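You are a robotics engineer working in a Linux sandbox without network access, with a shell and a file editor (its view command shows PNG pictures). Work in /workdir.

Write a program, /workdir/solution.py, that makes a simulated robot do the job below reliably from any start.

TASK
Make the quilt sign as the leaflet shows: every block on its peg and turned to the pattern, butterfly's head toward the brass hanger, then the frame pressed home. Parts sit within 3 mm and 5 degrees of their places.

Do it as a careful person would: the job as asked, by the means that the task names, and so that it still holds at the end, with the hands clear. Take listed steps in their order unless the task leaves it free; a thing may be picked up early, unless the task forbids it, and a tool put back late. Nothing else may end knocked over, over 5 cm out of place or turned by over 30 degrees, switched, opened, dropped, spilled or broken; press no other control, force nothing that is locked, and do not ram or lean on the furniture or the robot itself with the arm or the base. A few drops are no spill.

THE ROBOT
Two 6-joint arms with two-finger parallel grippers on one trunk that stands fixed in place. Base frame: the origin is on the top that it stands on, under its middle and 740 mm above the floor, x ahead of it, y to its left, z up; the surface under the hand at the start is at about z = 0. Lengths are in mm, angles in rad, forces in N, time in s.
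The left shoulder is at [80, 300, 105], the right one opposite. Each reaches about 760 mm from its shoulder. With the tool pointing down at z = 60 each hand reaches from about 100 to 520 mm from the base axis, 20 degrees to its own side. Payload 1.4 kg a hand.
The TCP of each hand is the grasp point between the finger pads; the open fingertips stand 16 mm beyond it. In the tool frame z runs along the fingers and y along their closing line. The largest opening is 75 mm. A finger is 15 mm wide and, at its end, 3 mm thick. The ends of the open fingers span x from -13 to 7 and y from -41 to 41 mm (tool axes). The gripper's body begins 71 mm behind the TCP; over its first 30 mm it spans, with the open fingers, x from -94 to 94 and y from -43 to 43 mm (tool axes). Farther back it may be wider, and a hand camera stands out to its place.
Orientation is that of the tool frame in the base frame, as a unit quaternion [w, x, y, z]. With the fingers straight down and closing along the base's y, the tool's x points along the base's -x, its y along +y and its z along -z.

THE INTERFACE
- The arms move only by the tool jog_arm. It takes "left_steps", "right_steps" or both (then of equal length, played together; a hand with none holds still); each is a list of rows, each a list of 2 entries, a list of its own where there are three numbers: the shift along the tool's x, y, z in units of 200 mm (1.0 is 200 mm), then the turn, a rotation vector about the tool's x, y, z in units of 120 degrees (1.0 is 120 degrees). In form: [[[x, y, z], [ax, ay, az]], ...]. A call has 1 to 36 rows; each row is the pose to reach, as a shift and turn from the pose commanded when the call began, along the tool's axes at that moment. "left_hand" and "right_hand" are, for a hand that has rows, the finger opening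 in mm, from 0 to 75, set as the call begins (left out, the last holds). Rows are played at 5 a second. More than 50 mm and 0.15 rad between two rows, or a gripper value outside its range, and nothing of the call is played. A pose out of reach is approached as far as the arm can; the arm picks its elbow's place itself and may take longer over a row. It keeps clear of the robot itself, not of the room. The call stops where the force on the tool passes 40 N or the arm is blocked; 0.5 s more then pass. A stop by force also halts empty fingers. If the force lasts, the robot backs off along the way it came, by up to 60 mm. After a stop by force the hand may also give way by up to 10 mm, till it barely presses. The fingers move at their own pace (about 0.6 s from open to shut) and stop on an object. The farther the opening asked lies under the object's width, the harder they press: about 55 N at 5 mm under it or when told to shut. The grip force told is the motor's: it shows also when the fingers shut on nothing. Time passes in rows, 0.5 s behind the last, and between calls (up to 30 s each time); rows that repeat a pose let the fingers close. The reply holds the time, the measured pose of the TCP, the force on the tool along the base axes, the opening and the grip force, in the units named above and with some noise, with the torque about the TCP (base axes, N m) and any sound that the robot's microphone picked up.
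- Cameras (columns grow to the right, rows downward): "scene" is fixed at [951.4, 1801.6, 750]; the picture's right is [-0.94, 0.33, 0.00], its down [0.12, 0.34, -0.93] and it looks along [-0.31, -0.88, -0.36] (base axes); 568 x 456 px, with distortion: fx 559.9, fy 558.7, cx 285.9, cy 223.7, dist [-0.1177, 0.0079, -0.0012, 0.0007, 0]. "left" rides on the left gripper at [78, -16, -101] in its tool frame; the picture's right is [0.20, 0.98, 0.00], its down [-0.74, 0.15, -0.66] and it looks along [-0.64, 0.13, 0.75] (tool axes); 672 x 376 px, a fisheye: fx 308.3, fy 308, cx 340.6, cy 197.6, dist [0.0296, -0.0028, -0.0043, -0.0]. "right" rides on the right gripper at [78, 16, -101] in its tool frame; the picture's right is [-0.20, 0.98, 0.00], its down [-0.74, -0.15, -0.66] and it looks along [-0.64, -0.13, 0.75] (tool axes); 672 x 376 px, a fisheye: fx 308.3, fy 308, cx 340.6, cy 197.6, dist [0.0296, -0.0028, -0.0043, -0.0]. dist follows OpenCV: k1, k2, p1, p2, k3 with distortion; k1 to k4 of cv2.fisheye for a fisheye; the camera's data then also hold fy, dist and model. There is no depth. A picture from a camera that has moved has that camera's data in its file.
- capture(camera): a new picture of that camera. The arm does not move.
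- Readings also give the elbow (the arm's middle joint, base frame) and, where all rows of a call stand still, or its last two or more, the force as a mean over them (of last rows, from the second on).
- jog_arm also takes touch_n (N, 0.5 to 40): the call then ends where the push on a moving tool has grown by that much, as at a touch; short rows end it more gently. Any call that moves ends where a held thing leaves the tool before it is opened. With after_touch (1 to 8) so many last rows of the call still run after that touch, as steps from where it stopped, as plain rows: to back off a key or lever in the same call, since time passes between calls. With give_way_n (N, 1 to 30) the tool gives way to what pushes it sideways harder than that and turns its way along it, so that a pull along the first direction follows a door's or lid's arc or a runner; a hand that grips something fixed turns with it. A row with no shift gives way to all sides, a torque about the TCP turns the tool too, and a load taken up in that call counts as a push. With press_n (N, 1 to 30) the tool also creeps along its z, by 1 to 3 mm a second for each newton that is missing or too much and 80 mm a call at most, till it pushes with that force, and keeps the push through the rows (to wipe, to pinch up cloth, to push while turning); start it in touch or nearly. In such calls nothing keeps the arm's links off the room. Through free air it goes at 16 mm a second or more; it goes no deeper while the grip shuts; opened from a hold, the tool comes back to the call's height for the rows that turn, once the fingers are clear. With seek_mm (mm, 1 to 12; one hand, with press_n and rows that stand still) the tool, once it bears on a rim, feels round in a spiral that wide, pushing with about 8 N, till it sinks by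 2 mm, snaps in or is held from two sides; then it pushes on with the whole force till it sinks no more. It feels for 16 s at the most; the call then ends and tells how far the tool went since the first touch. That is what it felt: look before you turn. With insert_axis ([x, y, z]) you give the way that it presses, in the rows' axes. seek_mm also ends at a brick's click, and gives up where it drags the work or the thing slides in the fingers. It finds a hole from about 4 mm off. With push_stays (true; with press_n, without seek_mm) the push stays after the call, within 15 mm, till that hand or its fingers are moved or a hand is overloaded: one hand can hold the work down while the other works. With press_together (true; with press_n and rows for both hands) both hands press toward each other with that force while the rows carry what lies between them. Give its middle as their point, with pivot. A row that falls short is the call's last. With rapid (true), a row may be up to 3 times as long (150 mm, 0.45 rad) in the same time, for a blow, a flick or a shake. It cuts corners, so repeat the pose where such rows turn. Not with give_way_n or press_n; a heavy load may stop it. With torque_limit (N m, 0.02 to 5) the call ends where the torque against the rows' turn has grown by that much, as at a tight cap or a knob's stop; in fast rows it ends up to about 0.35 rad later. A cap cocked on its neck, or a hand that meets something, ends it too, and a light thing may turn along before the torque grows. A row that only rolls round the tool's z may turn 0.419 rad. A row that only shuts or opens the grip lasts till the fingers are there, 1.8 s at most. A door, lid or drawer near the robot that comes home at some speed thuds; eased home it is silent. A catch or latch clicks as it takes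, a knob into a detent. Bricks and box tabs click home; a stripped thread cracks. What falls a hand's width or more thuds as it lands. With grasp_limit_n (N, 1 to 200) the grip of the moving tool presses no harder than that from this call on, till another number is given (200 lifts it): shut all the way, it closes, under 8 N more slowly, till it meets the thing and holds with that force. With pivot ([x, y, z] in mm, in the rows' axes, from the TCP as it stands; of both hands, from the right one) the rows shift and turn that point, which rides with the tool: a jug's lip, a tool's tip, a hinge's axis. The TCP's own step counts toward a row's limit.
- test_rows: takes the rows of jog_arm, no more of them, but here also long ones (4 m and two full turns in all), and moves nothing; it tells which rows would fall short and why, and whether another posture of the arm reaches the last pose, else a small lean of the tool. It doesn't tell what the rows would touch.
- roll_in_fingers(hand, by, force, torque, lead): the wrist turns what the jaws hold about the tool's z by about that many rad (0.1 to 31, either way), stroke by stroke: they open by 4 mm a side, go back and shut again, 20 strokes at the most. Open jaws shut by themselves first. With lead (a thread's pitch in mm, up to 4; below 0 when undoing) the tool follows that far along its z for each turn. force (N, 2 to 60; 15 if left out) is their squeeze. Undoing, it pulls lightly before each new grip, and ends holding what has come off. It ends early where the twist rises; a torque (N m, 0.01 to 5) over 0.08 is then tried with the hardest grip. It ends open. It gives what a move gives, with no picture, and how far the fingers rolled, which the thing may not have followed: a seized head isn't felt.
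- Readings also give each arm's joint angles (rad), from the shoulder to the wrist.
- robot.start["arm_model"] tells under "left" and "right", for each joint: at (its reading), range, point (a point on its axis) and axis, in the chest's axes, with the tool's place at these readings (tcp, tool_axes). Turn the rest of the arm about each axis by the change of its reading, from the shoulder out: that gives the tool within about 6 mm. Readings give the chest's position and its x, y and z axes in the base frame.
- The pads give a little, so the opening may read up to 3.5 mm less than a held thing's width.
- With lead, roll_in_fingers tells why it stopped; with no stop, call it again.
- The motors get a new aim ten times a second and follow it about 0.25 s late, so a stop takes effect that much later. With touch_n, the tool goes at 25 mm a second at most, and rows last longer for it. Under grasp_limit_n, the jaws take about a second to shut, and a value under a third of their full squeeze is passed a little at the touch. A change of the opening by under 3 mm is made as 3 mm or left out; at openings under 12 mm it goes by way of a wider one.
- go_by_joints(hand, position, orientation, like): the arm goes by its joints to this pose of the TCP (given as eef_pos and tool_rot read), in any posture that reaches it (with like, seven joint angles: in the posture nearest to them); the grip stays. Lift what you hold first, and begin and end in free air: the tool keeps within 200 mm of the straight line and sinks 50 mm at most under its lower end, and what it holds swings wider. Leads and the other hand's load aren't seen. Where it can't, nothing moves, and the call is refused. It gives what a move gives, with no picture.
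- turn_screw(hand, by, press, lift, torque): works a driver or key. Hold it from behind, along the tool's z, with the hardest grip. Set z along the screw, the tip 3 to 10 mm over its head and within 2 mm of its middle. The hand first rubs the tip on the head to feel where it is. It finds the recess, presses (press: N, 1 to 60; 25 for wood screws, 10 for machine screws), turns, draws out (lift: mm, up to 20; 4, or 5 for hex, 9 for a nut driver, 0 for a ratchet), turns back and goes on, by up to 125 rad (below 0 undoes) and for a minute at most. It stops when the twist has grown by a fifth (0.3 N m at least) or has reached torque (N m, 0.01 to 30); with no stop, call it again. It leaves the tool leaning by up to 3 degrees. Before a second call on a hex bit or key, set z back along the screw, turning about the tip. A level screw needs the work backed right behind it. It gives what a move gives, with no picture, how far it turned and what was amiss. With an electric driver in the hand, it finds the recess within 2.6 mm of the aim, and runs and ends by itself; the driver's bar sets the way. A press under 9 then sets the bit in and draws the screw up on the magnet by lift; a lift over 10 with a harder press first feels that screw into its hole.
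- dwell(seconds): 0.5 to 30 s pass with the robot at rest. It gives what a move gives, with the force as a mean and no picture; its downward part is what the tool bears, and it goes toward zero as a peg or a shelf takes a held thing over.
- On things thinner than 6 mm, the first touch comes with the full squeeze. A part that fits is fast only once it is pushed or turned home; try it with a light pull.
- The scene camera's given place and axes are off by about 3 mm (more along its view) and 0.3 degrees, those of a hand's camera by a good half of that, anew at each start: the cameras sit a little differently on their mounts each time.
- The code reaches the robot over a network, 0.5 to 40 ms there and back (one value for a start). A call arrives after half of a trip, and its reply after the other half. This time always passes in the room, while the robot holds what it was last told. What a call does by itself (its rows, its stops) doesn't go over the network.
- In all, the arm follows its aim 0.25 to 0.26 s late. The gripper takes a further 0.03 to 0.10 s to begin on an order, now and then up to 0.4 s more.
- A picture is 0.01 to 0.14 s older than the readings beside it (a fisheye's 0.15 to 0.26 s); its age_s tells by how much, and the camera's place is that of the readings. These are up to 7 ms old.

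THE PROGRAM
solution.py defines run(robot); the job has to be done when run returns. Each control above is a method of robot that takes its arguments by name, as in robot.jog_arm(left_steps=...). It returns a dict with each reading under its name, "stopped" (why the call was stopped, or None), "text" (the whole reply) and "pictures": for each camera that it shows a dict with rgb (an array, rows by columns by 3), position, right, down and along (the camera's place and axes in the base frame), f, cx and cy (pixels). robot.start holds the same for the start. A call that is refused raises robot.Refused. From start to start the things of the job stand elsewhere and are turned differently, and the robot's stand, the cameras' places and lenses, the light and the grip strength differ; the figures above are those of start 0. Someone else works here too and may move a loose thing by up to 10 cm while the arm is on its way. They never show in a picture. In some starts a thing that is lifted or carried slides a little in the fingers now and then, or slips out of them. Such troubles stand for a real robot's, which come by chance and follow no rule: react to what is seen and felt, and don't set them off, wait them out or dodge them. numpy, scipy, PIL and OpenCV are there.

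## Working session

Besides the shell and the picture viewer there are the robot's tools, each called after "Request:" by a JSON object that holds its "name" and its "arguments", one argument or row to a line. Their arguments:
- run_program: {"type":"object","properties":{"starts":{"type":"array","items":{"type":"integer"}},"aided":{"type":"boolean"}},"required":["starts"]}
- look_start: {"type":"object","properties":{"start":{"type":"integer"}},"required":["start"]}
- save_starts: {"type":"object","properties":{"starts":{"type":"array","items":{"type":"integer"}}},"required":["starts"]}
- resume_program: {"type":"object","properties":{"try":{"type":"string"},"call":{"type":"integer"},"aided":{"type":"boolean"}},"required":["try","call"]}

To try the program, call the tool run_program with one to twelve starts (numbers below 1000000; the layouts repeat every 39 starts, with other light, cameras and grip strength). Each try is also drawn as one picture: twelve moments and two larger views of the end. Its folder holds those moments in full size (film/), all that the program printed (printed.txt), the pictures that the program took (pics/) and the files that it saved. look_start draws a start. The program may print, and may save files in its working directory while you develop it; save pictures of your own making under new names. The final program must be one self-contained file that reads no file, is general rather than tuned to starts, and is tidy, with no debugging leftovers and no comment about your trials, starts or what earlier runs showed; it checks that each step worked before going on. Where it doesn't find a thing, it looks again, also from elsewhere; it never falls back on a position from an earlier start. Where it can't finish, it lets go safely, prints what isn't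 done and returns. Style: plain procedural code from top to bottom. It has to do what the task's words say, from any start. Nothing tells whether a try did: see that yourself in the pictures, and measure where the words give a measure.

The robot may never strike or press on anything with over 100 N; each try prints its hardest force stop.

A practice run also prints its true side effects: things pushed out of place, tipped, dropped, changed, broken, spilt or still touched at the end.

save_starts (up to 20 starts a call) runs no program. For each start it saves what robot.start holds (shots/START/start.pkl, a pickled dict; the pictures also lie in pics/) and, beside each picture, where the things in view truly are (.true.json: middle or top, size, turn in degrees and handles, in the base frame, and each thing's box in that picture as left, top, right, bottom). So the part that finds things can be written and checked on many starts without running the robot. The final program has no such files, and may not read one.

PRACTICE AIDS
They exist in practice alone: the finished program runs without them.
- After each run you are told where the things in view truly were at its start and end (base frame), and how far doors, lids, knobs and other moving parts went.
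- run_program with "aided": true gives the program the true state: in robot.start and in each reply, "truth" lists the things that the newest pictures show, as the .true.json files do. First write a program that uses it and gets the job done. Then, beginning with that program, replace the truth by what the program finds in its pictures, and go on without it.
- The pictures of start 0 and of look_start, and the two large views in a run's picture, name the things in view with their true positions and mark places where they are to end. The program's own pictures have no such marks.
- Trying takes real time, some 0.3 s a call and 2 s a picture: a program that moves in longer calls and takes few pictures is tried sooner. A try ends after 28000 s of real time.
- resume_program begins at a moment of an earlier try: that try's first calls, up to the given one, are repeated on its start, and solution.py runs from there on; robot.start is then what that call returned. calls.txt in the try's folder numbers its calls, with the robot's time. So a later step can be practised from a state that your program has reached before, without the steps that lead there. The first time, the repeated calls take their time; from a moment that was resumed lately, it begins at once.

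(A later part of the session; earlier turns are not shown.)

```bash
cd /workdir && cat src/c_arm.py src/d_world.py
```

```text
# ---------------------------------------------------------------- the arms

DOWN = np.diag([-1.0, 1.0, -1.0])
JOINT_LOW = np.array([-2.58, -1.53, 0.04, -1.535, 0.04, -2.058])
JOINT_HIGH = np.array([3.01, 2.05, 3.05, 1.535, 3.10, 2.058])
HOME_JOINTS = np.array([0.0, 0.44, 1.31, 1.41, QUARTER, 0.0])
UPPER_ARM, FOREARM, ELBOW_STRAIGHT = 264.0, np.hypot(245, 60), np.arctan2(60, 245)
FOLD = np.array([0, -1, 2, -1, 0, 0])
SHOULDER_GIVE = np.array([0, 0.008, 0, 0, 0, 0])
JOINT_LAG = np.array([8, 14, 13, 13, 13, 11]) / 1000
JOINT_SAG = np.array([0, 1.5, 3.5, -1.5, 0, 0]) / 1000
DITHER = np.outer([1, 1, -0.8, -0.8, 0.6, 0.6, -0.45, -0.45, 0.3, 0.3, -0.15, -0.15, 0, 0],
                  [0.015, 0.02, -0.02, 0.025, 0.025, 0.025])

# The calibration: for each arm six joint offsets, a shift and a lean of its foot; then the board's x, y, yaw.
ARM_TERMS = {"left": slice(0, 11), "right": slice(11, 22)}
BOARD_TERMS = slice(22, 25)
ARM_GUESS = np.r_[np.zeros(10), -0.8 * DEG]
ARM_DOUBT = np.r_[np.array([0.6, 0.5, 0.7, 2.5, 2.5, 2.5]) * DEG, 1.2, 1.2, 1.5, 0.3 * DEG, 0.45 * DEG]


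def foot(hand):
    return np.array([60.0, 300.0 * SIDE[hand], 104.9])


def forward(hand, q):
    """The tool's pose for the six joint angles."""
    s, q = SIDE[hand], np.moveaxis(np.asarray(q, float), -1, 0)
    return (pose(turn(2, -s * q[0]), foot(hand)) @ pose(turn(1, q[1]), [20, 0, 0])
            @ pose(turn(1, q[2] - QUARTER), [0, 0, UPPER_ARM]) @ pose(turn(1, q[3] - QUARTER), [245, 0, 60])
            @ pose(turn(0, s * (q[4] - QUARTER)) @ turn(2, s * q[5]) @ DOWN, [0, 0, -74]) @ flat(44, 0, 166.25))


def backward(hand, T):
    """The six joint angles for a pose of the tool, NaN where it is out of reach."""
    s, R = SIDE[hand], T[..., :3, :3]
    x, y, z = np.moveaxis(T[..., :3, 3] - R @ [44, 0, 166.25] - foot(hand), -1, 0)
    azimuth = np.arctan2(y, x)
    M = turn(2, -azimuth) @ R @ DOWN
    pitch = np.arctan2(M[..., 0, 2], M[..., 2, 2])
    out, up = np.hypot(x, y) - 20 + 74 * np.sin(pitch), z + 74 * np.cos(pitch)
    span = np.hypot(out, up)
    with np.errstate(invalid="ignore"):
        shoulder = np.arctan2(out, up) - np.arccos((UPPER_ARM ** 2 + span ** 2 - FOREARM ** 2) / (2 * UPPER_ARM * span))
        elbow = ELBOW_STRAIGHT + np.arccos((span ** 2 - UPPER_ARM ** 2 - FOREARM ** 2) / (2 * UPPER_ARM * FOREARM))
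    return np.stack([-s * azimuth, shoulder, elbow, pitch + np.pi - shoulder - elbow,
                     QUARTER - s * np.arcsin(M[..., 1, 2]), s * np.arctan2(M[..., 1, 0], M[..., 1, 1])], -1)


def joint_margin(q):
    """How far, in rad, the nearest joint is from its stop or the elbow from being stretched."""
    margins = np.minimum(q - JOINT_LOW, JOINT_HIGH - q).min(-1)
    return np.nan_to_num(np.minimum(margins, (q[..., 2] - 0.45) / 2), nan=-1.0)


def arm_error(hand, terms):
    """The shift with which the joints' offsets leave the tool in place at home, and that shift with the arm's lean."""
    home = forward(hand, HOME_JOINTS)[:3, 3]
    shift = terms[6:9] + home - forward(hand, HOME_JOINTS + terms[:6])[:3, 3]
    return shift, flat(*home) @ from_step(np.r_[0, 0, 0, terms[9:11], 0]) @ flat(*(shift - home))


def stretch(hand, q, shift):
    """Half the elbow's bend, and by what share of its length the shift stretches the arm."""
    bend = (q[..., 2] - ELBOW_STRAIGHT) / 2
    along = (turn(2, -SIDE[hand] * q[..., 0]) @ turn(1, q[..., 1] + bend))[..., 2]
    return bend, along @ shift / (UPPER_ARM + FOREARM)


def true_tool(hand, q, calibration):
    """Where the tool truly is at these readings. Near full stretch the elbow can't follow all of the shift."""
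    terms = calibration[ARM_TERMS[hand]]
    shift, error = arm_error(hand, terms)
    q = q + terms[:6] + SHOULDER_GIVE * np.sin(q)
    bend, share = stretch(hand, q, shift)
    return error @ forward(hand, q + FOLD * (np.hypot(bend, share / np.maximum(bend, 0.1)) - bend)[..., None])


def joints_for(job, hand, T):
    """The readings at which the tool is truly at these poses, NaN where there are none."""
    terms = job["calibration"][ARM_TERMS[hand]]
    shift, error = arm_error(hand, terms)
    q = backward(hand, inverse(error) @ T)
    bend, share = stretch(hand, q, shift)
    with np.errstate(invalid="ignore"):
        q = q + FOLD * (np.sqrt((bend ** 2 + np.sqrt(bend ** 4 - 4 * share ** 2)) / 2) - bend)[..., None] - terms[:6]
    return q - SHOULDER_GIVE * np.sin(q)


def reach_margin(job, hand, T):
    """The joints' margin at these poses, as they are read and as they truly stand."""
    return np.minimum(joint_margin(joints_for(job, hand, T)), joint_margin(backward(hand, T)))


def joints_now(job, hand):
    return np.delete(job["reading"][hand + "_joint angles"], 2)


def tool_now(job, hand):
    return true_tool(hand, joints_now(job, hand), job["calibration"])


def gap_now(job, hand):
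    return float(job["reading"][hand + "_finger_gap"])


def force_now(job, hand):
    return np.array(job["reading"][hand + "_ft_force"])


def tips_miss(job, hand, T):
    """How far the fingertips are from where this pose of the tool has them: across, and up or down."""
    miss = apply(tool_now(job, hand), TIP) - apply(T, TIP)
    return np.array([np.hypot(*miss[:2]), abs(miss[2])])


def tool_pose(x, y, z, heading, tilt=0.0):
    """The tool with its fingertips at this place, its front toward the heading, tipped forward by tilt."""
    return pose(turn(2, heading) @ turn(1, -np.asarray(tilt)) @ DOWN, np.stack(np.broadcast_arrays(x, y, z), -1)) @ flat(*-TIP)


def board_pose(calibration):
    x, y, yaw = calibration[BOARD_TERMS]
    return flat(x, y, 0, yaw)


def calibrate(job, hand, q, fit):
    """Kalman update of the calibration from a fit of the board or of a thing that lies flat on the table."""
    def mismatch(calibration):
        seen = true_tool(hand, q, calibration) @ job["mount"][hand] @ fit["pose"]
        return to_step(inverse(board_pose(calibration) if fit["kind"] == "board" else levelled(seen)) @ seen)[told]

    if fit["kind"] == "board":
        told, slack = np.arange(6), spread(0.7, 0.5, 0.12, 0.12)
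    else:
        told, slack = np.arange(2, 5), spread(1, 0.5 + 2e-5 * fit["range"] ** 2, 1.0, 1.0)
    noise = (4 * inverse(fit["info"] + 1e-6 * np.eye(6)) + inverse(slack))[np.ix_(told, told)]
    before, doubt = job["calibration"], job["doubt"]
    estimate = before
    for _ in range(2):
        error = mismatch(estimate)
        H = np.array([mismatch(estimate + 1e-5 * nudge) - error for nudge in np.eye(len(before))]).T / 1e-5
        error, total = error + H @ (before - estimate), H @ doubt @ H.T + noise
        gain = doubt @ H.T @ inverse(total)
        estimate = before - gain @ error
    if error @ inverse(total) @ error < 12 * len(told):
        job["calibration"], job["doubt"] = estimate, doubt - gain @ total @ gain.T
        return True
    return False


def follow(job, hand, joints, gap=None):
    """Plays rows of joint angles. Tells whether they ran to their end."""
    joints = np.clip(joints, JOINT_LOW, JOINT_HIGH)
    for first in range(0, len(joints), 36):
        part = joints[first:first + 36]
        steps = [to_step(T) for T in inverse(forward(hand, job["command"][hand])) @ forward(hand, part)]
        orders = {hand + "_steps": [[(s[:3] / 200).tolist(), (s[3:] / (120 * DEG)).tolist()] for s in steps]}
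        if gap is not None:
            orders[hand + "_hand"] = float(gap)
        try:
            job["reading"] = job["robot"].jog_arm(**orders)
        except job["robot"].Refused:
            note("REFUSED")  #D
            return False
        job["snapped"] |= "snap" in job["reading"]["text"]
        job["command"][hand] = joints_now(job, hand) if job["reading"]["stopped"] else part[-1]
        if job["reading"]["stopped"]:
            return False
    return True


def come_to_rest(job, hand):
    """Waits until the arm has stopped swinging, so that a picture agrees with the readings."""
    for _ in range(5):
        before = joints_now(job, hand)
        job["reading"] = job["robot"].dwell(seconds=0.5)
        if abs(joints_now(job, hand) - before).max() < 0.005:
            return
        note("SWING", abs(joints_now(job, hand) - before).max())  #D


def in_rows(hand, joints, mm, rad):
    """Rows along a way of joint angles, at most so far apart, and closer where the elbow has to swing."""
    joints = np.asarray(joints)
    fine = np.vstack([np.linspace(a, b, 20, endpoint=False) for a, b in zip(joints, joints[1:])] + [joints[-1:]])
    T = forward(hand, fine)
    turns = Rotation.from_matrix(T[:-1, :3, :3].transpose(0, 2, 1) @ T[1:, :3, :3]).magnitude()
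    shifts = np.linalg.norm(np.diff(T[:, :3, 3], axis=0), axis=1)
    length = np.r_[0, np.cumsum(np.max([shifts / mm, turns / rad, abs(np.diff(fine[:, 2])) / rad], 0) + 1e-9)]
    marks = np.linspace(0, length[-1], int(np.ceil(length[-1])) + 1)[1:]
    return np.stack([np.interp(marks, length, angles) for angles in fine.T], -1)

# ---------------------------------------------------------------- what is known of the table

CELL, MAP_CORNER, MAP_SHAPE = 5.0, np.array([-300.0, -900.0]), (260, 360)
MAP_PLACES = MAP_CORNER + CELL * np.moveaxis(np.indices(MAP_SHAPE), 0, -1)
FRAME_SEAT = flat(0, 0, RIM_TOP)
LEVELS, LOW_THINGS, UNSEEN = (0, 20, 45, 65, 85, 110, 140, 180, 230), 45, 300


def thing_boxes(kind, T):
    if kind != "frame":
        return [box(T, BLOCK_HALF, BLOCK_TOP)]
    half = [(FRAME_HALF - FRAME_INNER) / 2, FRAME_HALF]
    return [box(T @ flat(0, 0, 0, k * QUARTER) @ flat(FRAME_WALL, 0, 0), half, FRAME_TOP) for k in range(4)]


def sign_boxes(job):
    """The board with its cleats and hanger, its pegs, and the parts that are on it."""
    B = board_pose(job["calibration"])
    boxes = [box(B, BOARD_HALF + 18, RIM_TOP + 2), box(B @ flat(0, BOARD_HALF + 18, 0), 18, 5),
             box(B, PITCH + PEG_HALF, PEG_TOP)]
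    boxes += [box(B @ T, BLOCK_HALF, BLOCK_TOP) for T in job["placed"].values()]
    boxes += thing_boxes("frame", B @ FRAME_SEAT) if job["frame_on"] else []
    return boxes if job["board_found"] else []


def corners(T, half, margin):
    """Points all over the edges of a box that is widened by the margin."""
    signs = np.array([[x, y, z] for x in (-1, 0, 1) for y in (-1, 0, 1) for z in (-1, 1)])
    return apply(T, signs * (half + [margin, margin, 0]))


def fill_hull(image, points, value):
    cv2.fillConvexPoly(image, cv2.convexHull(np.round(points).astype(np.int32)), float(value))


def held_pose(job):
    """Where the held thing is in its hand's camera frame."""
    return inverse(job["held"]["grip"] @ job["mount"][job["held"]["hand"]])


def camera_of(job, view):
    return true_tool(view["hand"], view["joints"], job["calibration"]) @ job["mount"][view["hand"]]


def board_seen(job, view):
    """The board's pose as this view shows it, else as it is known."""
    return board_pose(job["calibration"]) if view["board"] is None else camera_of(job, view) @ view["board"]


def take_view(job, hand):
    """Takes a picture, finds the board and the loose blocks in it, and calibrates the arm by them."""
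    picture = job["robot"].capture(camera=hand)["pictures"][hand]
    snap(job)  #D
    view = make_view(picture, hand, gap_now(job, hand), job["mount"][hand], job["tint"][hand])
    view.update(hand=hand, joints=joints_now(job, hand), board=None, hiding=[])
    terms = ARM_TERMS[hand]
    job["doubt"][terms, terms] += np.diag(0.04 * ARM_DOUBT) ** 2
    if job["held"]:
        measure_grip(job, view)
        view["hiding"] = thing_boxes(job["held"]["kind"], held_pose(job))
    if not job["board_found"]:
        locate_board(job, view)
    if job["board_found"]:
        guess0 = inverse(camera_of(job, view)) @ board_pose(job["calibration"])  #D
        fit = fit_board(job, view)
        if fit and calibrate(job, hand, view["joints"], fit):
            view["board"] = fit["pose"]
        note("  board", hand, view["board"] is not None, fit and (round(fit["share"], 2), fit["count"], mmdeg(inverse(guess0) @ fit["pose"])))  #D
    view["fits"] = []
    for fit in find_blocks(view, camera_of(job, view)):
        in_hand = job["held"] and np.linalg.norm((fit["pose"] - held_pose(job))[:3, 3]) < 30
        from_board = inverse(board_seen(job, view)) @ camera_of(job, view) @ fit["pose"]
        on_board = job["board_found"] and abs(from_board[:2, 3]).max() < BOARD_HALF + 12
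        if not (in_hand or on_board) and table_around(view, fit["pose"]) > 0.3 and calibrate(job, hand, view["joints"], fit):
            view["fits"].append(fit)
    return view


def same_turn(fit, guess):
    """The fit of a square thing, renamed by quarter turns so that it is turned like the guess."""
    if fit:
        k = round(yaw_of(inverse(fit["pose"]) @ guess) / QUARTER)
        R = np.kron(np.eye(2), turn(2, k * QUARTER))
        fit.update(pose=fit["pose"] @ flat(0, 0, 0, k * QUARTER), info=R.T @ fit["info"] @ R)
    return fit


def fit_board(job, view):
    """The board's fit in this view, or None. As its pegs repeat, only a view of most of it may put it far from its known place."""
    guess = inverse(camera_of(job, view)) @ board_pose(job["calibration"])
    hiding = view["hiding"] or (thing_boxes("frame", guess @ FRAME_SEAT) if job["frame_on"] else [])
    fit_from = lambda T: fit_model(view, lambda eye: board_edges(job["placed"], eye), T, spread(5, 4, 1.5, 2),
                                   (6, 4, 2.5, 1.2, 0.7), hiding)
    fits = [fit_from(guess)]
    if fits[0]["share"] < 0.75 and fits[0]["sight"] > 50:
        fits += [fit_from(guess @ flat(x, y, 0)) for x in (-11, 0, 11) for y in (-11, 0, 11) if x or y]
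        if not job["placed"]:
            fits += filter(None, [same_turn(find_board(view, camera_of(job, view), spread(20, 15, 4, 10)), guess)])
    fits = [f for f in fits if f["share"] > 0.72 and f["count"] >= 45
            and (np.linalg.norm((f["pose"] - guess)[:3, 3]) < 22 or f["share"] > 0.8 and f["count"] > 150)]
    return dict(max(fits, key=lambda f: f["share"]), kind="board") if fits else None


def locate_board(job, view):
    fit = find_board(view, camera_of(job, view), spread(20, 15, 4, 10))
    scores = hanger_scores(view, fit["pose"]) if fit else np.zeros(4)
    if scores.max() > 0.12 and np.sort(scores)[-2] < scores.max() / 3:
        B = camera_of(job, view) @ fit["pose"] @ flat(0, 0, 0, scores.argmax() * QUARTER)
        job["calibration"][BOARD_TERMS], job["board_found"] = [B[0, 3], B[1, 3], yaw_of(B)], True


def measure_grip(job, view):
    """Finds how the held thing sits in the fingers now."""
    held = job["held"]
    guess = held_pose(job)
    fit = fit_thing(view, held["kind"], guess, spread(3, 3, 4, 4))
    if not fit["good"] or fit["share"] < 0.8:
        tips = inverse(job["mount"][held["hand"]]) @ flat(*TIP)
        slides = [pose(turn(1, angle * DEG), [x, 0, z]) for angle in (0, -12, 12, -25, 25)
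                  for x, z in ((0, 0), (0, 6), (-7, 0), (7, 0))]
        fits = [fit_thing(view, held["kind"], tips @ slide @ inverse(tips) @ guess, spread(5, 5, 8, 8), (6, 4, 2.5, 1.2, 0.7))
                for slide in slides]
        fit = max([fit] + fits, key=merit)
    held["seen"] = fit["good"]
    note("  grip", round(fit["share"], 2), fit["count"], fit.get("face"), fit["good"], mmdeg(inverse(guess) @ fit["pose"]))  #D
    if fit["good"]:
        held["grip"] = inverse(job["mount"][held["hand"]] @ fit["pose"])


def bare_table_at(view, T, kind):
    """Whether the picture plainly shows the table where this thing was thought to be."""
    points = np.vstack([corners(B, 0.5 * half, 0) for B, half in thing_boxes(kind, T)])
    points = unhidden(points, np.zeros(3), view["hiding"])
    pixels = project(view, points) if len(points) else np.full((1, 2), -1.0)
    table = sample(view["table"], pixels)[sample(view["clear"], pixels) > 0.5]
    return len(table) >= 9 and table.mean() > 0.6 and np.linalg.norm(T[:3, 3]) < 480


def find_missing(job, view, camera):
    """A fit of the thing that left the fingers and may have come to lie on the sign or askew, or None."""
    kind, last = job["missing"]["kind"], job["missing"]["pose"]
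    seated = [inverse(camera) @ board_seen(job, view) @ T for T in job["placed"].values()]
    known = seated + [inverse(camera) @ t["measured"] for t in job["loose"] if t["kind"] == kind]
    unexplained = dict(view, clear=view["clear"].copy())
    if kind == "frame":
        guesses = [T for z in (15, 35) for T in frame_guesses(view, camera, z)[:1]]
    else:
        for T, slot in zip(seated, job["placed"]):
            if PATTERN[slot][0] == kind:
                paint = np.array([[1, 1, 0], [-1, 1, 0], [1, -1, 0]]) * BLOCK_HALF + [0, 0, BLOCK_TOP]
                fill_hull(unexplained["clear"], project(view, apply(T, paint)), 0)
        guesses = [T for z in (10, 33) for T in block_guesses(unexplained, camera, kind, z)]
    boxes = [box(T, BLOCK_HALF - 2, BLOCK_TOP - 2) for T in seated]
    fits = [fit for T in [last] + guesses if apart(T, last) < 200 for fit in fit_askew(view, kind, inverse(camera) @ T, boxes)]
    fits = [f for f in fits if f["good"] and f["share"] > 0.72 and f["range"] < 350
            and all(np.linalg.norm((f["pose"] - T)[:3, 3]) > 12 for T in known if kind != "frame")]
    note("  MISSING", kind, len(guesses), [(round(f["share"], 2), f["count"], mmdeg(camera @ f["pose"])) for f in sorted(fits, key=merit)[-2:]])  #D
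    return max(fits, key=merit, default=None)


def note_things(job, view):
    """Brings the list of loose things and the height map up to date. Marks the things that this view shows."""
    camera = camera_of(job, view)
    fits = list(view["fits"])
    if not job["frame_on"] and not (job["held"] and job["held"]["kind"] == "frame"):
        fits += filter(None, [find_frame(view, camera)])
    for thing in job["loose"]:
        thing["seen"] = False
    for fit in fits:
        T, near = camera @ fit["pose"], 35 + 0.05 * fit["range"] if fit["kind"] != "frame" else np.inf
        matches = [t for t in job["loose"] if t["kind"] == fit["kind"] and apart(t["pose"], T) < near]
        thing = min(matches, key=lambda t: apart(t["pose"], T), default=None) or add_thing(job, fit["kind"], T)
        record(thing, camera, same_turn(fit, inverse(camera) @ thing["pose"]) if fit["kind"] == "frame" else fit)
    for thing in [t for t in job["loose"] if not t["seen"]]:
        guess = inverse(camera) @ thing["pose"]
        if np.linalg.norm(guess[:3, 3]) < 330:
            prior = spread(8, 5, 6, 4) if thing["askew"] else spread(8, 2.5, 1, 4)
            fit = fit_thing(view, thing["kind"], guess, prior, (8, 5, 2.5, 1.2, 0.7), view["hiding"])
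            if fit["good"]:
                record(thing, camera, fit, thing["askew"])
        if not thing["seen"] and bare_table_at(view, guess, thing["kind"]):
            forget(job, thing)
    fit = find_missing(job, view, camera) if job["missing"] else None
    if fit:
        record(add_thing(job, fit["kind"], camera @ fit["pose"]), camera, fit, True)
    carve(job, view, camera)


def add_thing(job, kind, T):
    """Enters a loose thing, which may be the one that was missing."""
    thing = {"kind": kind, "pose": T, "range": np.inf, "moves": 0}
    if job["missing"] and job["missing"]["kind"] == kind and apart(job["missing"]["pose"], T) < 200:
        thing["moves"], job["missing"] = job["missing"]["moves"], None
    job["loose"].append(thing)
    return thing


def record(thing, camera, fit, may_lean=False):
    T = camera @ fit["pose"]
    askew = may_lean and (T[2, 3] > 6 or lean_of(T) > (2.5 if thing["kind"] == "frame" else 7) * DEG)
    if fit["range"] < max(thing["range"], 260) or apart(T, thing["pose"]) > 12 + 0.04 * fit["range"]:
        thing.update(pose=T if askew else levelled(T), range=fit["range"])
    thing.update(seen=True, askew=askew, measured=T if askew else levelled(T, T[2, 3]))


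def forget(job, thing):
    job["loose"] = [t for t in job["loose"] if t is not thing]


def mark_missing(job, kind, T, moves=0):
    job["missing"] = {"kind": kind, "pose": T, "moves": moves}


def carve(job, view, camera):
    """Lowers the height map wherever the view looks past a place onto the table or a known low thing."""
    table = view["table"].copy()
    low = table.copy()
    boxes = sign_boxes(job) if view["board"] is not None else []
    boxes += [b for t in job["loose"] if t["seen"] for b in thing_boxes(t["kind"], t["pose"])]
    for T, half in boxes:
        fill_hull(low, project(view, corners(inverse(camera) @ T, half, 10)), 1)
    clear = view["clear"].copy()
    for T, half in view["hiding"]:
        fill_hull(clear, project(view, corners(T, half, 3)), 0)
    table, low = (cv2.erode((cv2.blur(mask, (3, 3)) > 0.5) * clear, np.ones((5, 5), np.uint8)) for mask in (table, low))
    near = np.linalg.norm(MAP_PLACES - camera[:2, 3], axis=-1) < 700
    for level in LEVELS:
        cells = near & (job["heights"] > level)
        if cells.any() and level < camera[2, 3] - 30:
            points = np.c_[MAP_PLACES[cells], np.full(cells.sum(), level)]
            u, v = np.round(project(view, apply(inverse(camera), points))).astype(int).T
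            mask = low if level >= LOW_THINGS else table
            passed = mask[v.clip(0, mask.shape[0] - 1), u.clip(0, mask.shape[1] - 1)] > 0.5
            job["heights"][cells] = np.where(passed, level, job["heights"][cells])


def look(job, hand):
    view = take_view(job, hand)
    note_things(job, view)
    return view


def draw_boxes(boxes, margin):
    heights = np.zeros(MAP_SHAPE, np.float32)
    for T, half in sorted(boxes, key=lambda b: b[0][2, 3] + b[1][2]):
        points = corners(T, half, margin)
        fill_hull(heights, ((points[:, :2] - MAP_CORNER) / CELL)[:, ::-1], points[:, 2].max())
    return heights


def loose_boxes(job, without=None):
    return [b for t in job["loose"] if t is not without for b in thing_boxes(t["kind"], t["pose"])]


def ground(job):
    """The height of all that the hands must keep clear of."""
    tall = np.where(job["heights"] > LOW_THINGS, job["heights"], 0).astype(np.float32)
    tall = cv2.dilate(cv2.morphologyEx(tall, cv2.MORPH_OPEN, np.ones((3, 3), np.uint8)), np.ones((5, 5), np.uint8))
    return np.maximum(tall, draw_boxes(sign_boxes(job) + loose_boxes(job), 2))


def free_room(job, thing):
    """For each cell of the map, how far bare table reaches all round it once the thing is out of the way."""
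    bare = job["heights"] == 0
    if "pose" in thing:
        bare |= draw_boxes(thing_boxes(thing["kind"], thing["pose"]), 25) > 0
    bare = cv2.morphologyEx(bare.astype(np.uint8), cv2.MORPH_CLOSE, np.ones((3, 3), np.uint8))
    bare[draw_boxes(sign_boxes(job) + loose_boxes(job, thing), 2) > 0] = 0
    return CELL * cv2.distanceTransform(bare, cv2.DIST_L2, 5)


def at_places(heights, places):
    i, j = np.moveaxis(np.round((places[..., :2] - MAP_CORNER) / CELL).astype(int), -1, 0)
    return heights[i.clip(0, MAP_SHAPE[0] - 1), j.clip(0, MAP_SHAPE[1] - 1)]
```

```bash
cd /workdir && cat src/e_plan.py src/f_move.py
```

```text
# ---------------------------------------------------------------- planning

OPENING = {"block": 72.0, "frame": 44.0}
GRIP_DEPTH = {"block": 7.0, "frame": 17.0}
DROOP = {"block": 6.0, "frame": 22.0}
TILTS = np.array([0, 10, 20, 30, 38, 45]) * DEG
TILT_COST = {"table": [0, 0.3, 0.8, 1.5, 4, 9], "block": [0, 3, 8, 16, 50, 100], "frame": [0, 0.5, 1.5, 3, 10, 30]}


def sort_of(kind):
    return "frame" if kind == "frame" else "block"


def hand_points(hand, gap):
    """Points over the outside of the fingers, the gripper, its camera and the wrist, in the tool frame."""
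    fingers = [[x, s * (gap / 2 + out), z] for s in (-1, 1) for xs, out, z in
               (((-7, 5), 3, 15), ((-24, 7), 5, -4), ((-50, -20, 7), 12, -33), ((-62, -25, 8), 24, -55)) for x in xs]
    body = [[x, y, -71] for x in (-94, 50, 94) for y in (-43, 0, 43)] + [[x, y, -80] for x in (-55, 5) for y in (-70, 70)]
    camera = [[105, y - 16 * SIDE[hand], -105] for y in (-30, 30)]
    return np.array(fingers + body + camera + [[-90, 0, -170], [-44, -45, -170], [-44, 45, -170]], float)


def crowding(heights, T, points, clearance):
    """How many of these points, for each pose, lie in or just over something."""
    places = T[..., None, :3, 3] + np.einsum("...ij,nj->...ni", T[..., :3, :3], points)
    return np.clip((at_places(heights, places) + clearance - places[..., 2]) / 10, 0, 1).sum(-1)


def pose_cost(job, hand, T, heights, gap):
    """How awkward it is for the hand to come down to these poses; infinite where it can't."""
    q = joints_for(job, hand, T)
    margin = np.minimum(reach_margin(job, hand, T), reach_margin(job, hand, flat(0, 0, 25) @ T))
    cost = np.full(margin.shape, np.inf)
    ok = margin > 0.02
    cost[ok] = (3 * np.clip(1 - margin[ok] / 0.12, 0, 1) + 0.2 * abs(q[ok][:, 5]) + 8 * np.clip(-q[ok][:, 1] - 0.25, 0, 1)
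                + 3 * crowding(heights, T[ok], hand_points(hand, gap), 4))
    for failed in job["failed"]:
        cost += 3 * ((abs(T - failed)[..., :3, 3].max(-1) < 15) & (abs(T - failed)[..., :3, :3].max((-1, -2)) < 0.12))
    return cost


def grip_choices(kind):
    """Tool poses in the thing's frame, and what each costs for a move on the table and for one onto the board."""
    sort, grips, costs = sort_of(kind), [], []
    for tilt, on_table, on_board in zip(TILTS, TILT_COST["table"], TILT_COST[sort]):
        if sort == "frame":
            for along in (0, -25, 25, -50, 50):
                for heading in (-QUARTER, QUARTER):
                    grips.append(tool_pose(FRAME_WALL, along, FRAME_TOP - GRIP_DEPTH[sort], heading, tilt))
                    costs.append((on_table + (along / 40) ** 2, on_board + (along / 28) ** 2))
            continue
        grips.append(tool_pose(0, 0, BLOCK_TOP - GRIP_DEPTH[sort], 0, tilt))
        costs.append((on_table, on_board))
        if tilt > 25 * DEG:
            for skew, lean, extra in ((12, 0, 2), (-12, 0, 2), (12, 9, 6), (-12, -9, 6)):
                tips = pose(turn(0, lean * DEG), [0, 0, BLOCK_TOP - GRIP_DEPTH[sort]])
                grips.append(tips @ tool_pose(0, 0, 0, skew * DEG, tilt))
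                costs.append((on_table + extra, np.inf))
    quarters = pose(turn(2, np.arange(4) * QUARTER), np.zeros(3))
    return (quarters[:, None] @ np.array(grips)).reshape(-1, 4, 4), np.tile(costs, (4, 1))


def table_spots(job, thing):
    """Poses on bare table where the thing could be set down, and what their narrowness costs."""
    needed, wanted, every = (134, 150, 5) if thing["kind"] == "frame" else (46, 75, 5)
    room, places = free_room(job, thing)[::every, ::every], MAP_PLACES[::every, ::every]
    reach = np.min([np.linalg.norm(places - foot(hand)[:2], axis=-1) for hand in HANDS], 0)
    ok = (room > needed) & (reach > 180) & (reach < 540) & (places[..., 0] > 90) & (abs(places[..., 1]) < 480)
    yaws = np.arange(0, 90 if thing["kind"] == "frame" else 360, 30) * DEG
    spots = pose(turn(2, yaws), np.c_[places[ok], np.zeros(ok.sum())][:, None]).reshape(-1, 4, 4)
    return spots, np.repeat(2 * np.clip((wanted - room[ok]) / (wanted - needed), 0, 1), len(yaws))


def plan_move(job, things, goals):
    """The best next move that brings one of the things toward one of the goals: straight there, or else
    to a spot on the table where a hand can take it anew. None where there is no way."""
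    heights, gap = ground(job), OPENING[sort_of(things[0]["kind"])]
    grips, costs = grip_choices(things[0]["kind"])
    put = np.array([pose_cost(job, hand, flat(0, 0, 10) @ goals[:, None] @ grips, heights, gap) for hand in HANDS]) + costs[:, 1]
    picks = [np.array([pose_cost(job, hand, t["pose"] @ grips, heights, gap) for hand in HANDS]) for t in things]
    best = {"cost": np.inf}
    for thing, pick in zip(things, picks):
        total = pick[:, None] + put + apart(thing["pose"], goals[0]) / 300
        h, goal, g = np.unravel_index(total.argmin(), total.shape)
        if total.min() < best["cost"]:
            best = {"cost": total.min(), "thing": thing, "hand": HANDS[h], "grip": grips[g], "goal": goals[goal], "direct": True}
    for thing, pick in zip(things, picks):
        detour = 4 + 8 * thing["moves"] + pick.min()
        spots, narrow = table_spots(job, thing) if detour + put.min() < best["cost"] else ([], [])
        if len(spots):
            via = np.full((len(HANDS), len(spots), len(grips)), np.inf)
            for h, hand in enumerate(HANDS):
                useful = (pick[h] + costs[:, 0] < (pick + costs[:, 0]).min() + 6) | (put[h].min(0) < put.min() + 6)
                via[h][:, useful] = pose_cost(job, hand, spots[:, None] @ grips[useful], heights, gap)
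            way = sum(np.linalg.norm(spots[:, :2, 3] - T[:2, 3], axis=1) for T in (thing["pose"], goals[0]))
            onward = np.minimum((via + put.min(1)[:, None]).min((0, 2)), 200) + narrow + way / 300
            total = (pick + costs[:, 0])[:, None] + via + onward[:, None] + detour - pick.min()
            h, spot, g = np.unravel_index(total.argmin(), total.shape)
            if total.min() < best["cost"]:
                best = {"cost": total.min(), "thing": thing, "hand": HANDS[h], "grip": grips[g], "goal": spots[spot], "direct": False}
    return best if np.isfinite(best["cost"]) else None


def raised(job, hand, T, rise, pull=0.0):
    """Joint angles with the tool higher by rise, drawn in toward its foot by pull or as far as its reach demands."""
    inward = foot(hand)[:2] - T[:2, 3]
    radius = np.linalg.norm(inward)
    pulls = np.minimum(pull + np.arange(0, 300, 5), max(radius - 190, 0))
    rises = np.r_[np.arange(rise, 0, -10), 0]
    shifts = np.array([[*(inward * p / radius), r] for r in rises for p in pulls])
    poses = pose(np.eye(3), shifts) @ T
    return np.nan_to_num(joints_for(job, hand, poses[np.minimum(reach_margin(job, hand, poses), 0.01).argmax()]))


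def level_way(hand, a, b):
    """Joint angles from a to b along which the tool's height changes evenly."""
    q = np.linspace(a, b, 13)
    T = forward(hand, q)
    T[:, 2, 3] = np.linspace(T[0, 2, 3], T[-1, 2, 3], len(T))
    level = backward(hand, T)
    return np.where((joint_margin(level) > 0)[:, None], level, q)


def plan_way(job, hand, goal):
    """The way of joint angles to the goal that keeps best clear of things, and low while something is held."""
    start, points = job["command"][hand], hand_points(hand, gap_now(job, hand))
    heights, clearance = np.maximum(ground(job), BLOCK_TOP), 12 + 10 * min(job["knocks"], 3)
    if job["held"]:
        sagging = flat(0, 0, -DROOP[sort_of(job["held"]["kind"])])
        boxes = thing_boxes(job["held"]["kind"], inverse(job["held"]["grip"]) @ sagging)
        points = np.vstack([points] + [corners(T, half, 4)[::2] for T, half in boxes])
    ends = [true_tool(hand, q, job["calibration"]) for q in (start, goal)]
    best = (np.inf, None)
    for level in (0, 60, 80, 100, 140):
        for pull in (0, 70, 160, 300):
            tops = [raised(job, hand, T, max(level - apply(T, TIP)[2], 0), pull) for T in ends]
            stations = [start] + tops + [goal]
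            way = np.vstack([level_way(hand, a, b) for a, b in zip(stations, stations[1:])])
            T = true_tool(hand, in_rows(hand, way, 15, 0.08), job["calibration"])
            cost = 5 * crowding(heights, T, points, clearance).sum() + len(T) * (0.1 + (0.003 if job["held"] else 0) * T[:, 2, 3].mean())
            best = min(best, (cost, way), key=lambda option: option[0])
    note("  way cost", round(best[0], 1))  #D
    return best[1]

# ---------------------------------------------------------------- moving a hand

def go_to_joints(job, hand, q):
    """Goes to these joint angles in a way that also fixes what the arm is commanded to."""
    T = forward(hand, q)
    x, y, z, w = Rotation.from_matrix(T[:3, :3]).as_quat()
    try:
        job["reading"] = job["robot"].go_by_joints(hand=hand, position=T[:3, 3].tolist(), orientation=[w, x, y, z],
                                                   like=np.insert(q, 2, 0).tolist())
        job["command"][hand] = joints_now(job, hand) if job["reading"]["stopped"] else q
    except job["robot"].Refused:
        job["command"][hand] = joints_now(job, hand)


def astray(job, hand):
    """Whether the hand is farther from where it was sent than its soft joints account for."""
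    miss = to_step(inverse(forward(hand, job["command"][hand])) @ forward(hand, joints_now(job, hand)))
    return np.linalg.norm(miss[:3]) > 35 or np.linalg.norm(miss[3:]) > 0.1


def travel(job, hand, goal, gap=None):
    """Takes the hand through free air to these joint angles, and back where it catches. Tells whether it got there."""
    start, way = job["command"][hand], plan_way(job, hand, goal)
    rows = in_rows(hand, way, 22, 0.1) if job["held"] else in_rows(hand, way, 38, 0.135)
    job["bias"][hand] = -JOINT_SAG
    arrived = follow(job, hand, np.vstack([rows, [goal]]), gap)
    come_to_rest(job, hand)
    report(job, hand, "travel", true_tool(hand, goal, job["calibration"]))  #D
    if arrived and astray(job, hand):
        note("RESYNC")  #D
        go_to_joints(job, hand, goal)
        if astray(job, hand):
            note("CAUGHT")  #D
            follow(job, hand, np.vstack([rows[::-1], [start] * 2]))
            arrived = False
    job["knocks"] += not arrived and (not job["held"] or still_held(job))
    return arrived


def park(job, hand):
    """Draws the hand in and turns it outward, out of the other one's way."""
    azimuths = SIDE[hand] * np.array([45, 30, 60, 15]) * DEG
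    T = tool_pose(*(foot(hand)[:2, None] + 200 * np.array([np.cos(azimuths), np.sin(azimuths)])), 140, azimuths)
    choice = crowding(ground(job), T, hand_points(hand, 75), 15).argmin()
    return any(travel(job, hand, raised(job, hand, T[choice], 0), 75) for _ in range(3))


def use_hand(job, hand):
    if job["working"] not in (None, hand):
        park(job, job["working"])
    job["working"] = hand


def move(job, hand, T, mm=12, shake=False, gap=None):
    """A short straight move to this pose, with the joints' friction led ahead of or shaken out."""
    start, goal = job["command"][hand], joints_for(job, hand, T) + job["bias"][hand]
    if not np.isfinite(goal).all():
        return False
    lead = JOINT_LAG * np.clip((goal - joints_now(job, hand)) / 0.02, -1, 1)
    rows = in_rows(hand, level_way(hand, start, goal), mm, 0.1) + lead
    stiffer = np.interp(goal[2], [0.8, 1.5], [1.6, 1.0])
    ending = goal + DITHER * [1, stiffer, stiffer, 1, 1, 1] if shake else [goal + lead, goal]
    moved = follow(job, hand, np.vstack([rows, ending]), gap)
    report(job, hand, "move", T)  #D
    return moved


def settle(job, hand, T, across, up):
    """Brings the fingertips to within these distances of the pose in free air, and learns how the joints sag there."""
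    for _ in range(3):
        if not move(job, hand, T, shake=True):
            return False
        off = tips_miss(job, hand, T)
        if np.linalg.norm(off) > 25:
            return False
        miss = joints_now(job, hand) - joints_for(job, hand, T)
        job["bias"][hand] = np.clip(job["bias"][hand] - (0.8 if np.linalg.norm(off) > 6 else 0.4) * miss, -0.04, 0.04)
        if (off < [across, up]).all():
            break
    return True


def set_fingers(job, hand, gap):
    follow(job, hand, [job["command"][hand]] * 4, gap)
    report(job, hand, "fingers", tool_now(job, hand))  #D


def rise(job, hand, by, gap=None):
    """Lifts the hand straight up from where it is."""
    T = tool_now(job, hand)
    stations = [job["command"][hand]] + [raised(job, hand, T, height) + job["bias"][hand] for height in (min(by, 25), by)]
    risen = follow(job, hand, np.vstack([in_rows(hand, stations, 10, 0.1), stations[-1:]]), gap)
    come_to_rest(job, hand)
    report(job, hand, "rise", flat(0, 0, by) @ T)  #D
    return risen


# ---------------------------------------------------------------- looking round

def look_out(job, hand, azimuth, radius, height):
    """Turns the hand's camera to a part of the table. Tells whether the hand got there."""
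    azimuth = SIDE[hand] * azimuth * DEG
    T = tool_pose(foot(hand)[0] + radius * np.cos(azimuth), foot(hand)[1] + radius * np.sin(azimuth), height, azimuth)
    if radius > 250 and crowding(ground(job), T, hand_points(hand, 75), 15) > 0:
        return False
    use_hand(job, hand)
    return travel(job, hand, raised(job, hand, T, 0), 75)


def looks_at(job, place, count):
    """Gives one view after another of this place, each from another side."""
    headings, tilts, backs = (a.ravel() for a in np.meshgrid(np.arange(0, 360, 20) * DEG, TILTS[::2], (0, 60)))
    T = tool_pose(place[0] - backs * np.cos(headings), place[1] - backs * np.sin(headings), 105, headings, tilts)
    costs = np.array([pose_cost(job, hand, T, ground(job), 75) + 2 * (hand != job["working"]) for hand in HANDS])
    costs += 4 * tilts + backs / 30
    for _ in range(count):
        h, k = np.unravel_index(costs.argmin(), costs.shape)
        if costs[h, k] > 20:
            return
        costs += 6 * np.clip(1 - abs(wrap(headings - headings[k])) / QUARTER, 0, 1)
        use_hand(job, HANDS[h])
        travel(job, HANDS[h], raised(job, HANDS[h], T[k], 0), 75)
        yield look(job, HANDS[h])


def survey(job):
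    """Sweeps both cameras over the table, and only then reads the views, with the arms calibrated by all of them."""
    views = []
    for hand in HANDS:
        for azimuth in (30, -5, -40, -75):
            look_out(job, hand, azimuth, 210, 155)
            views.append(take_view(job, hand))
    for view in views:
        note_things(job, view)


def search(job, found):
    """Looks from one place after another until found() holds."""
    for radius, height, azimuths in ((210, 155, (-58, -22, 12)), (340, 110, (-65, -40, -15, 10, 35)),
                                     (190, 150, (-105, -80, -45, -10, 25, 60))):
        for hand in sorted(HANDS, key=lambda h: h != job["working"]):
            for azimuth in azimuths:
                if found():
                    return True
                note("SEARCH")  #D
                if look_out(job, hand, azimuth, radius, height):
                    look(job, hand)
    return found()


def all_known(job, kind):
    wanted = [PATTERN[slot][0] for slot in PATTERN if slot not in job["placed"]] + ["frame"]
    return sum(t["kind"] == kind for t in job["loose"]) >= wanted.count(kind)


def find_things(job, kind):
    """The loose things of this kind, looked for where none is known. One that lies askew comes before all others."""
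    of_kind = lambda: [t for t in job["loose"] if t["kind"] == kind]
    if job["missing"]:
        for _ in looks_at(job, job["missing"]["pose"][:2, 3], 5):
            if not job["missing"]:
                break
        search(job, lambda: not job["missing"] or all_known(job, kind))
        job["missing"] = None
    search(job, of_kind)
    return [t for t in of_kind() if t["askew"]] or of_kind()
```

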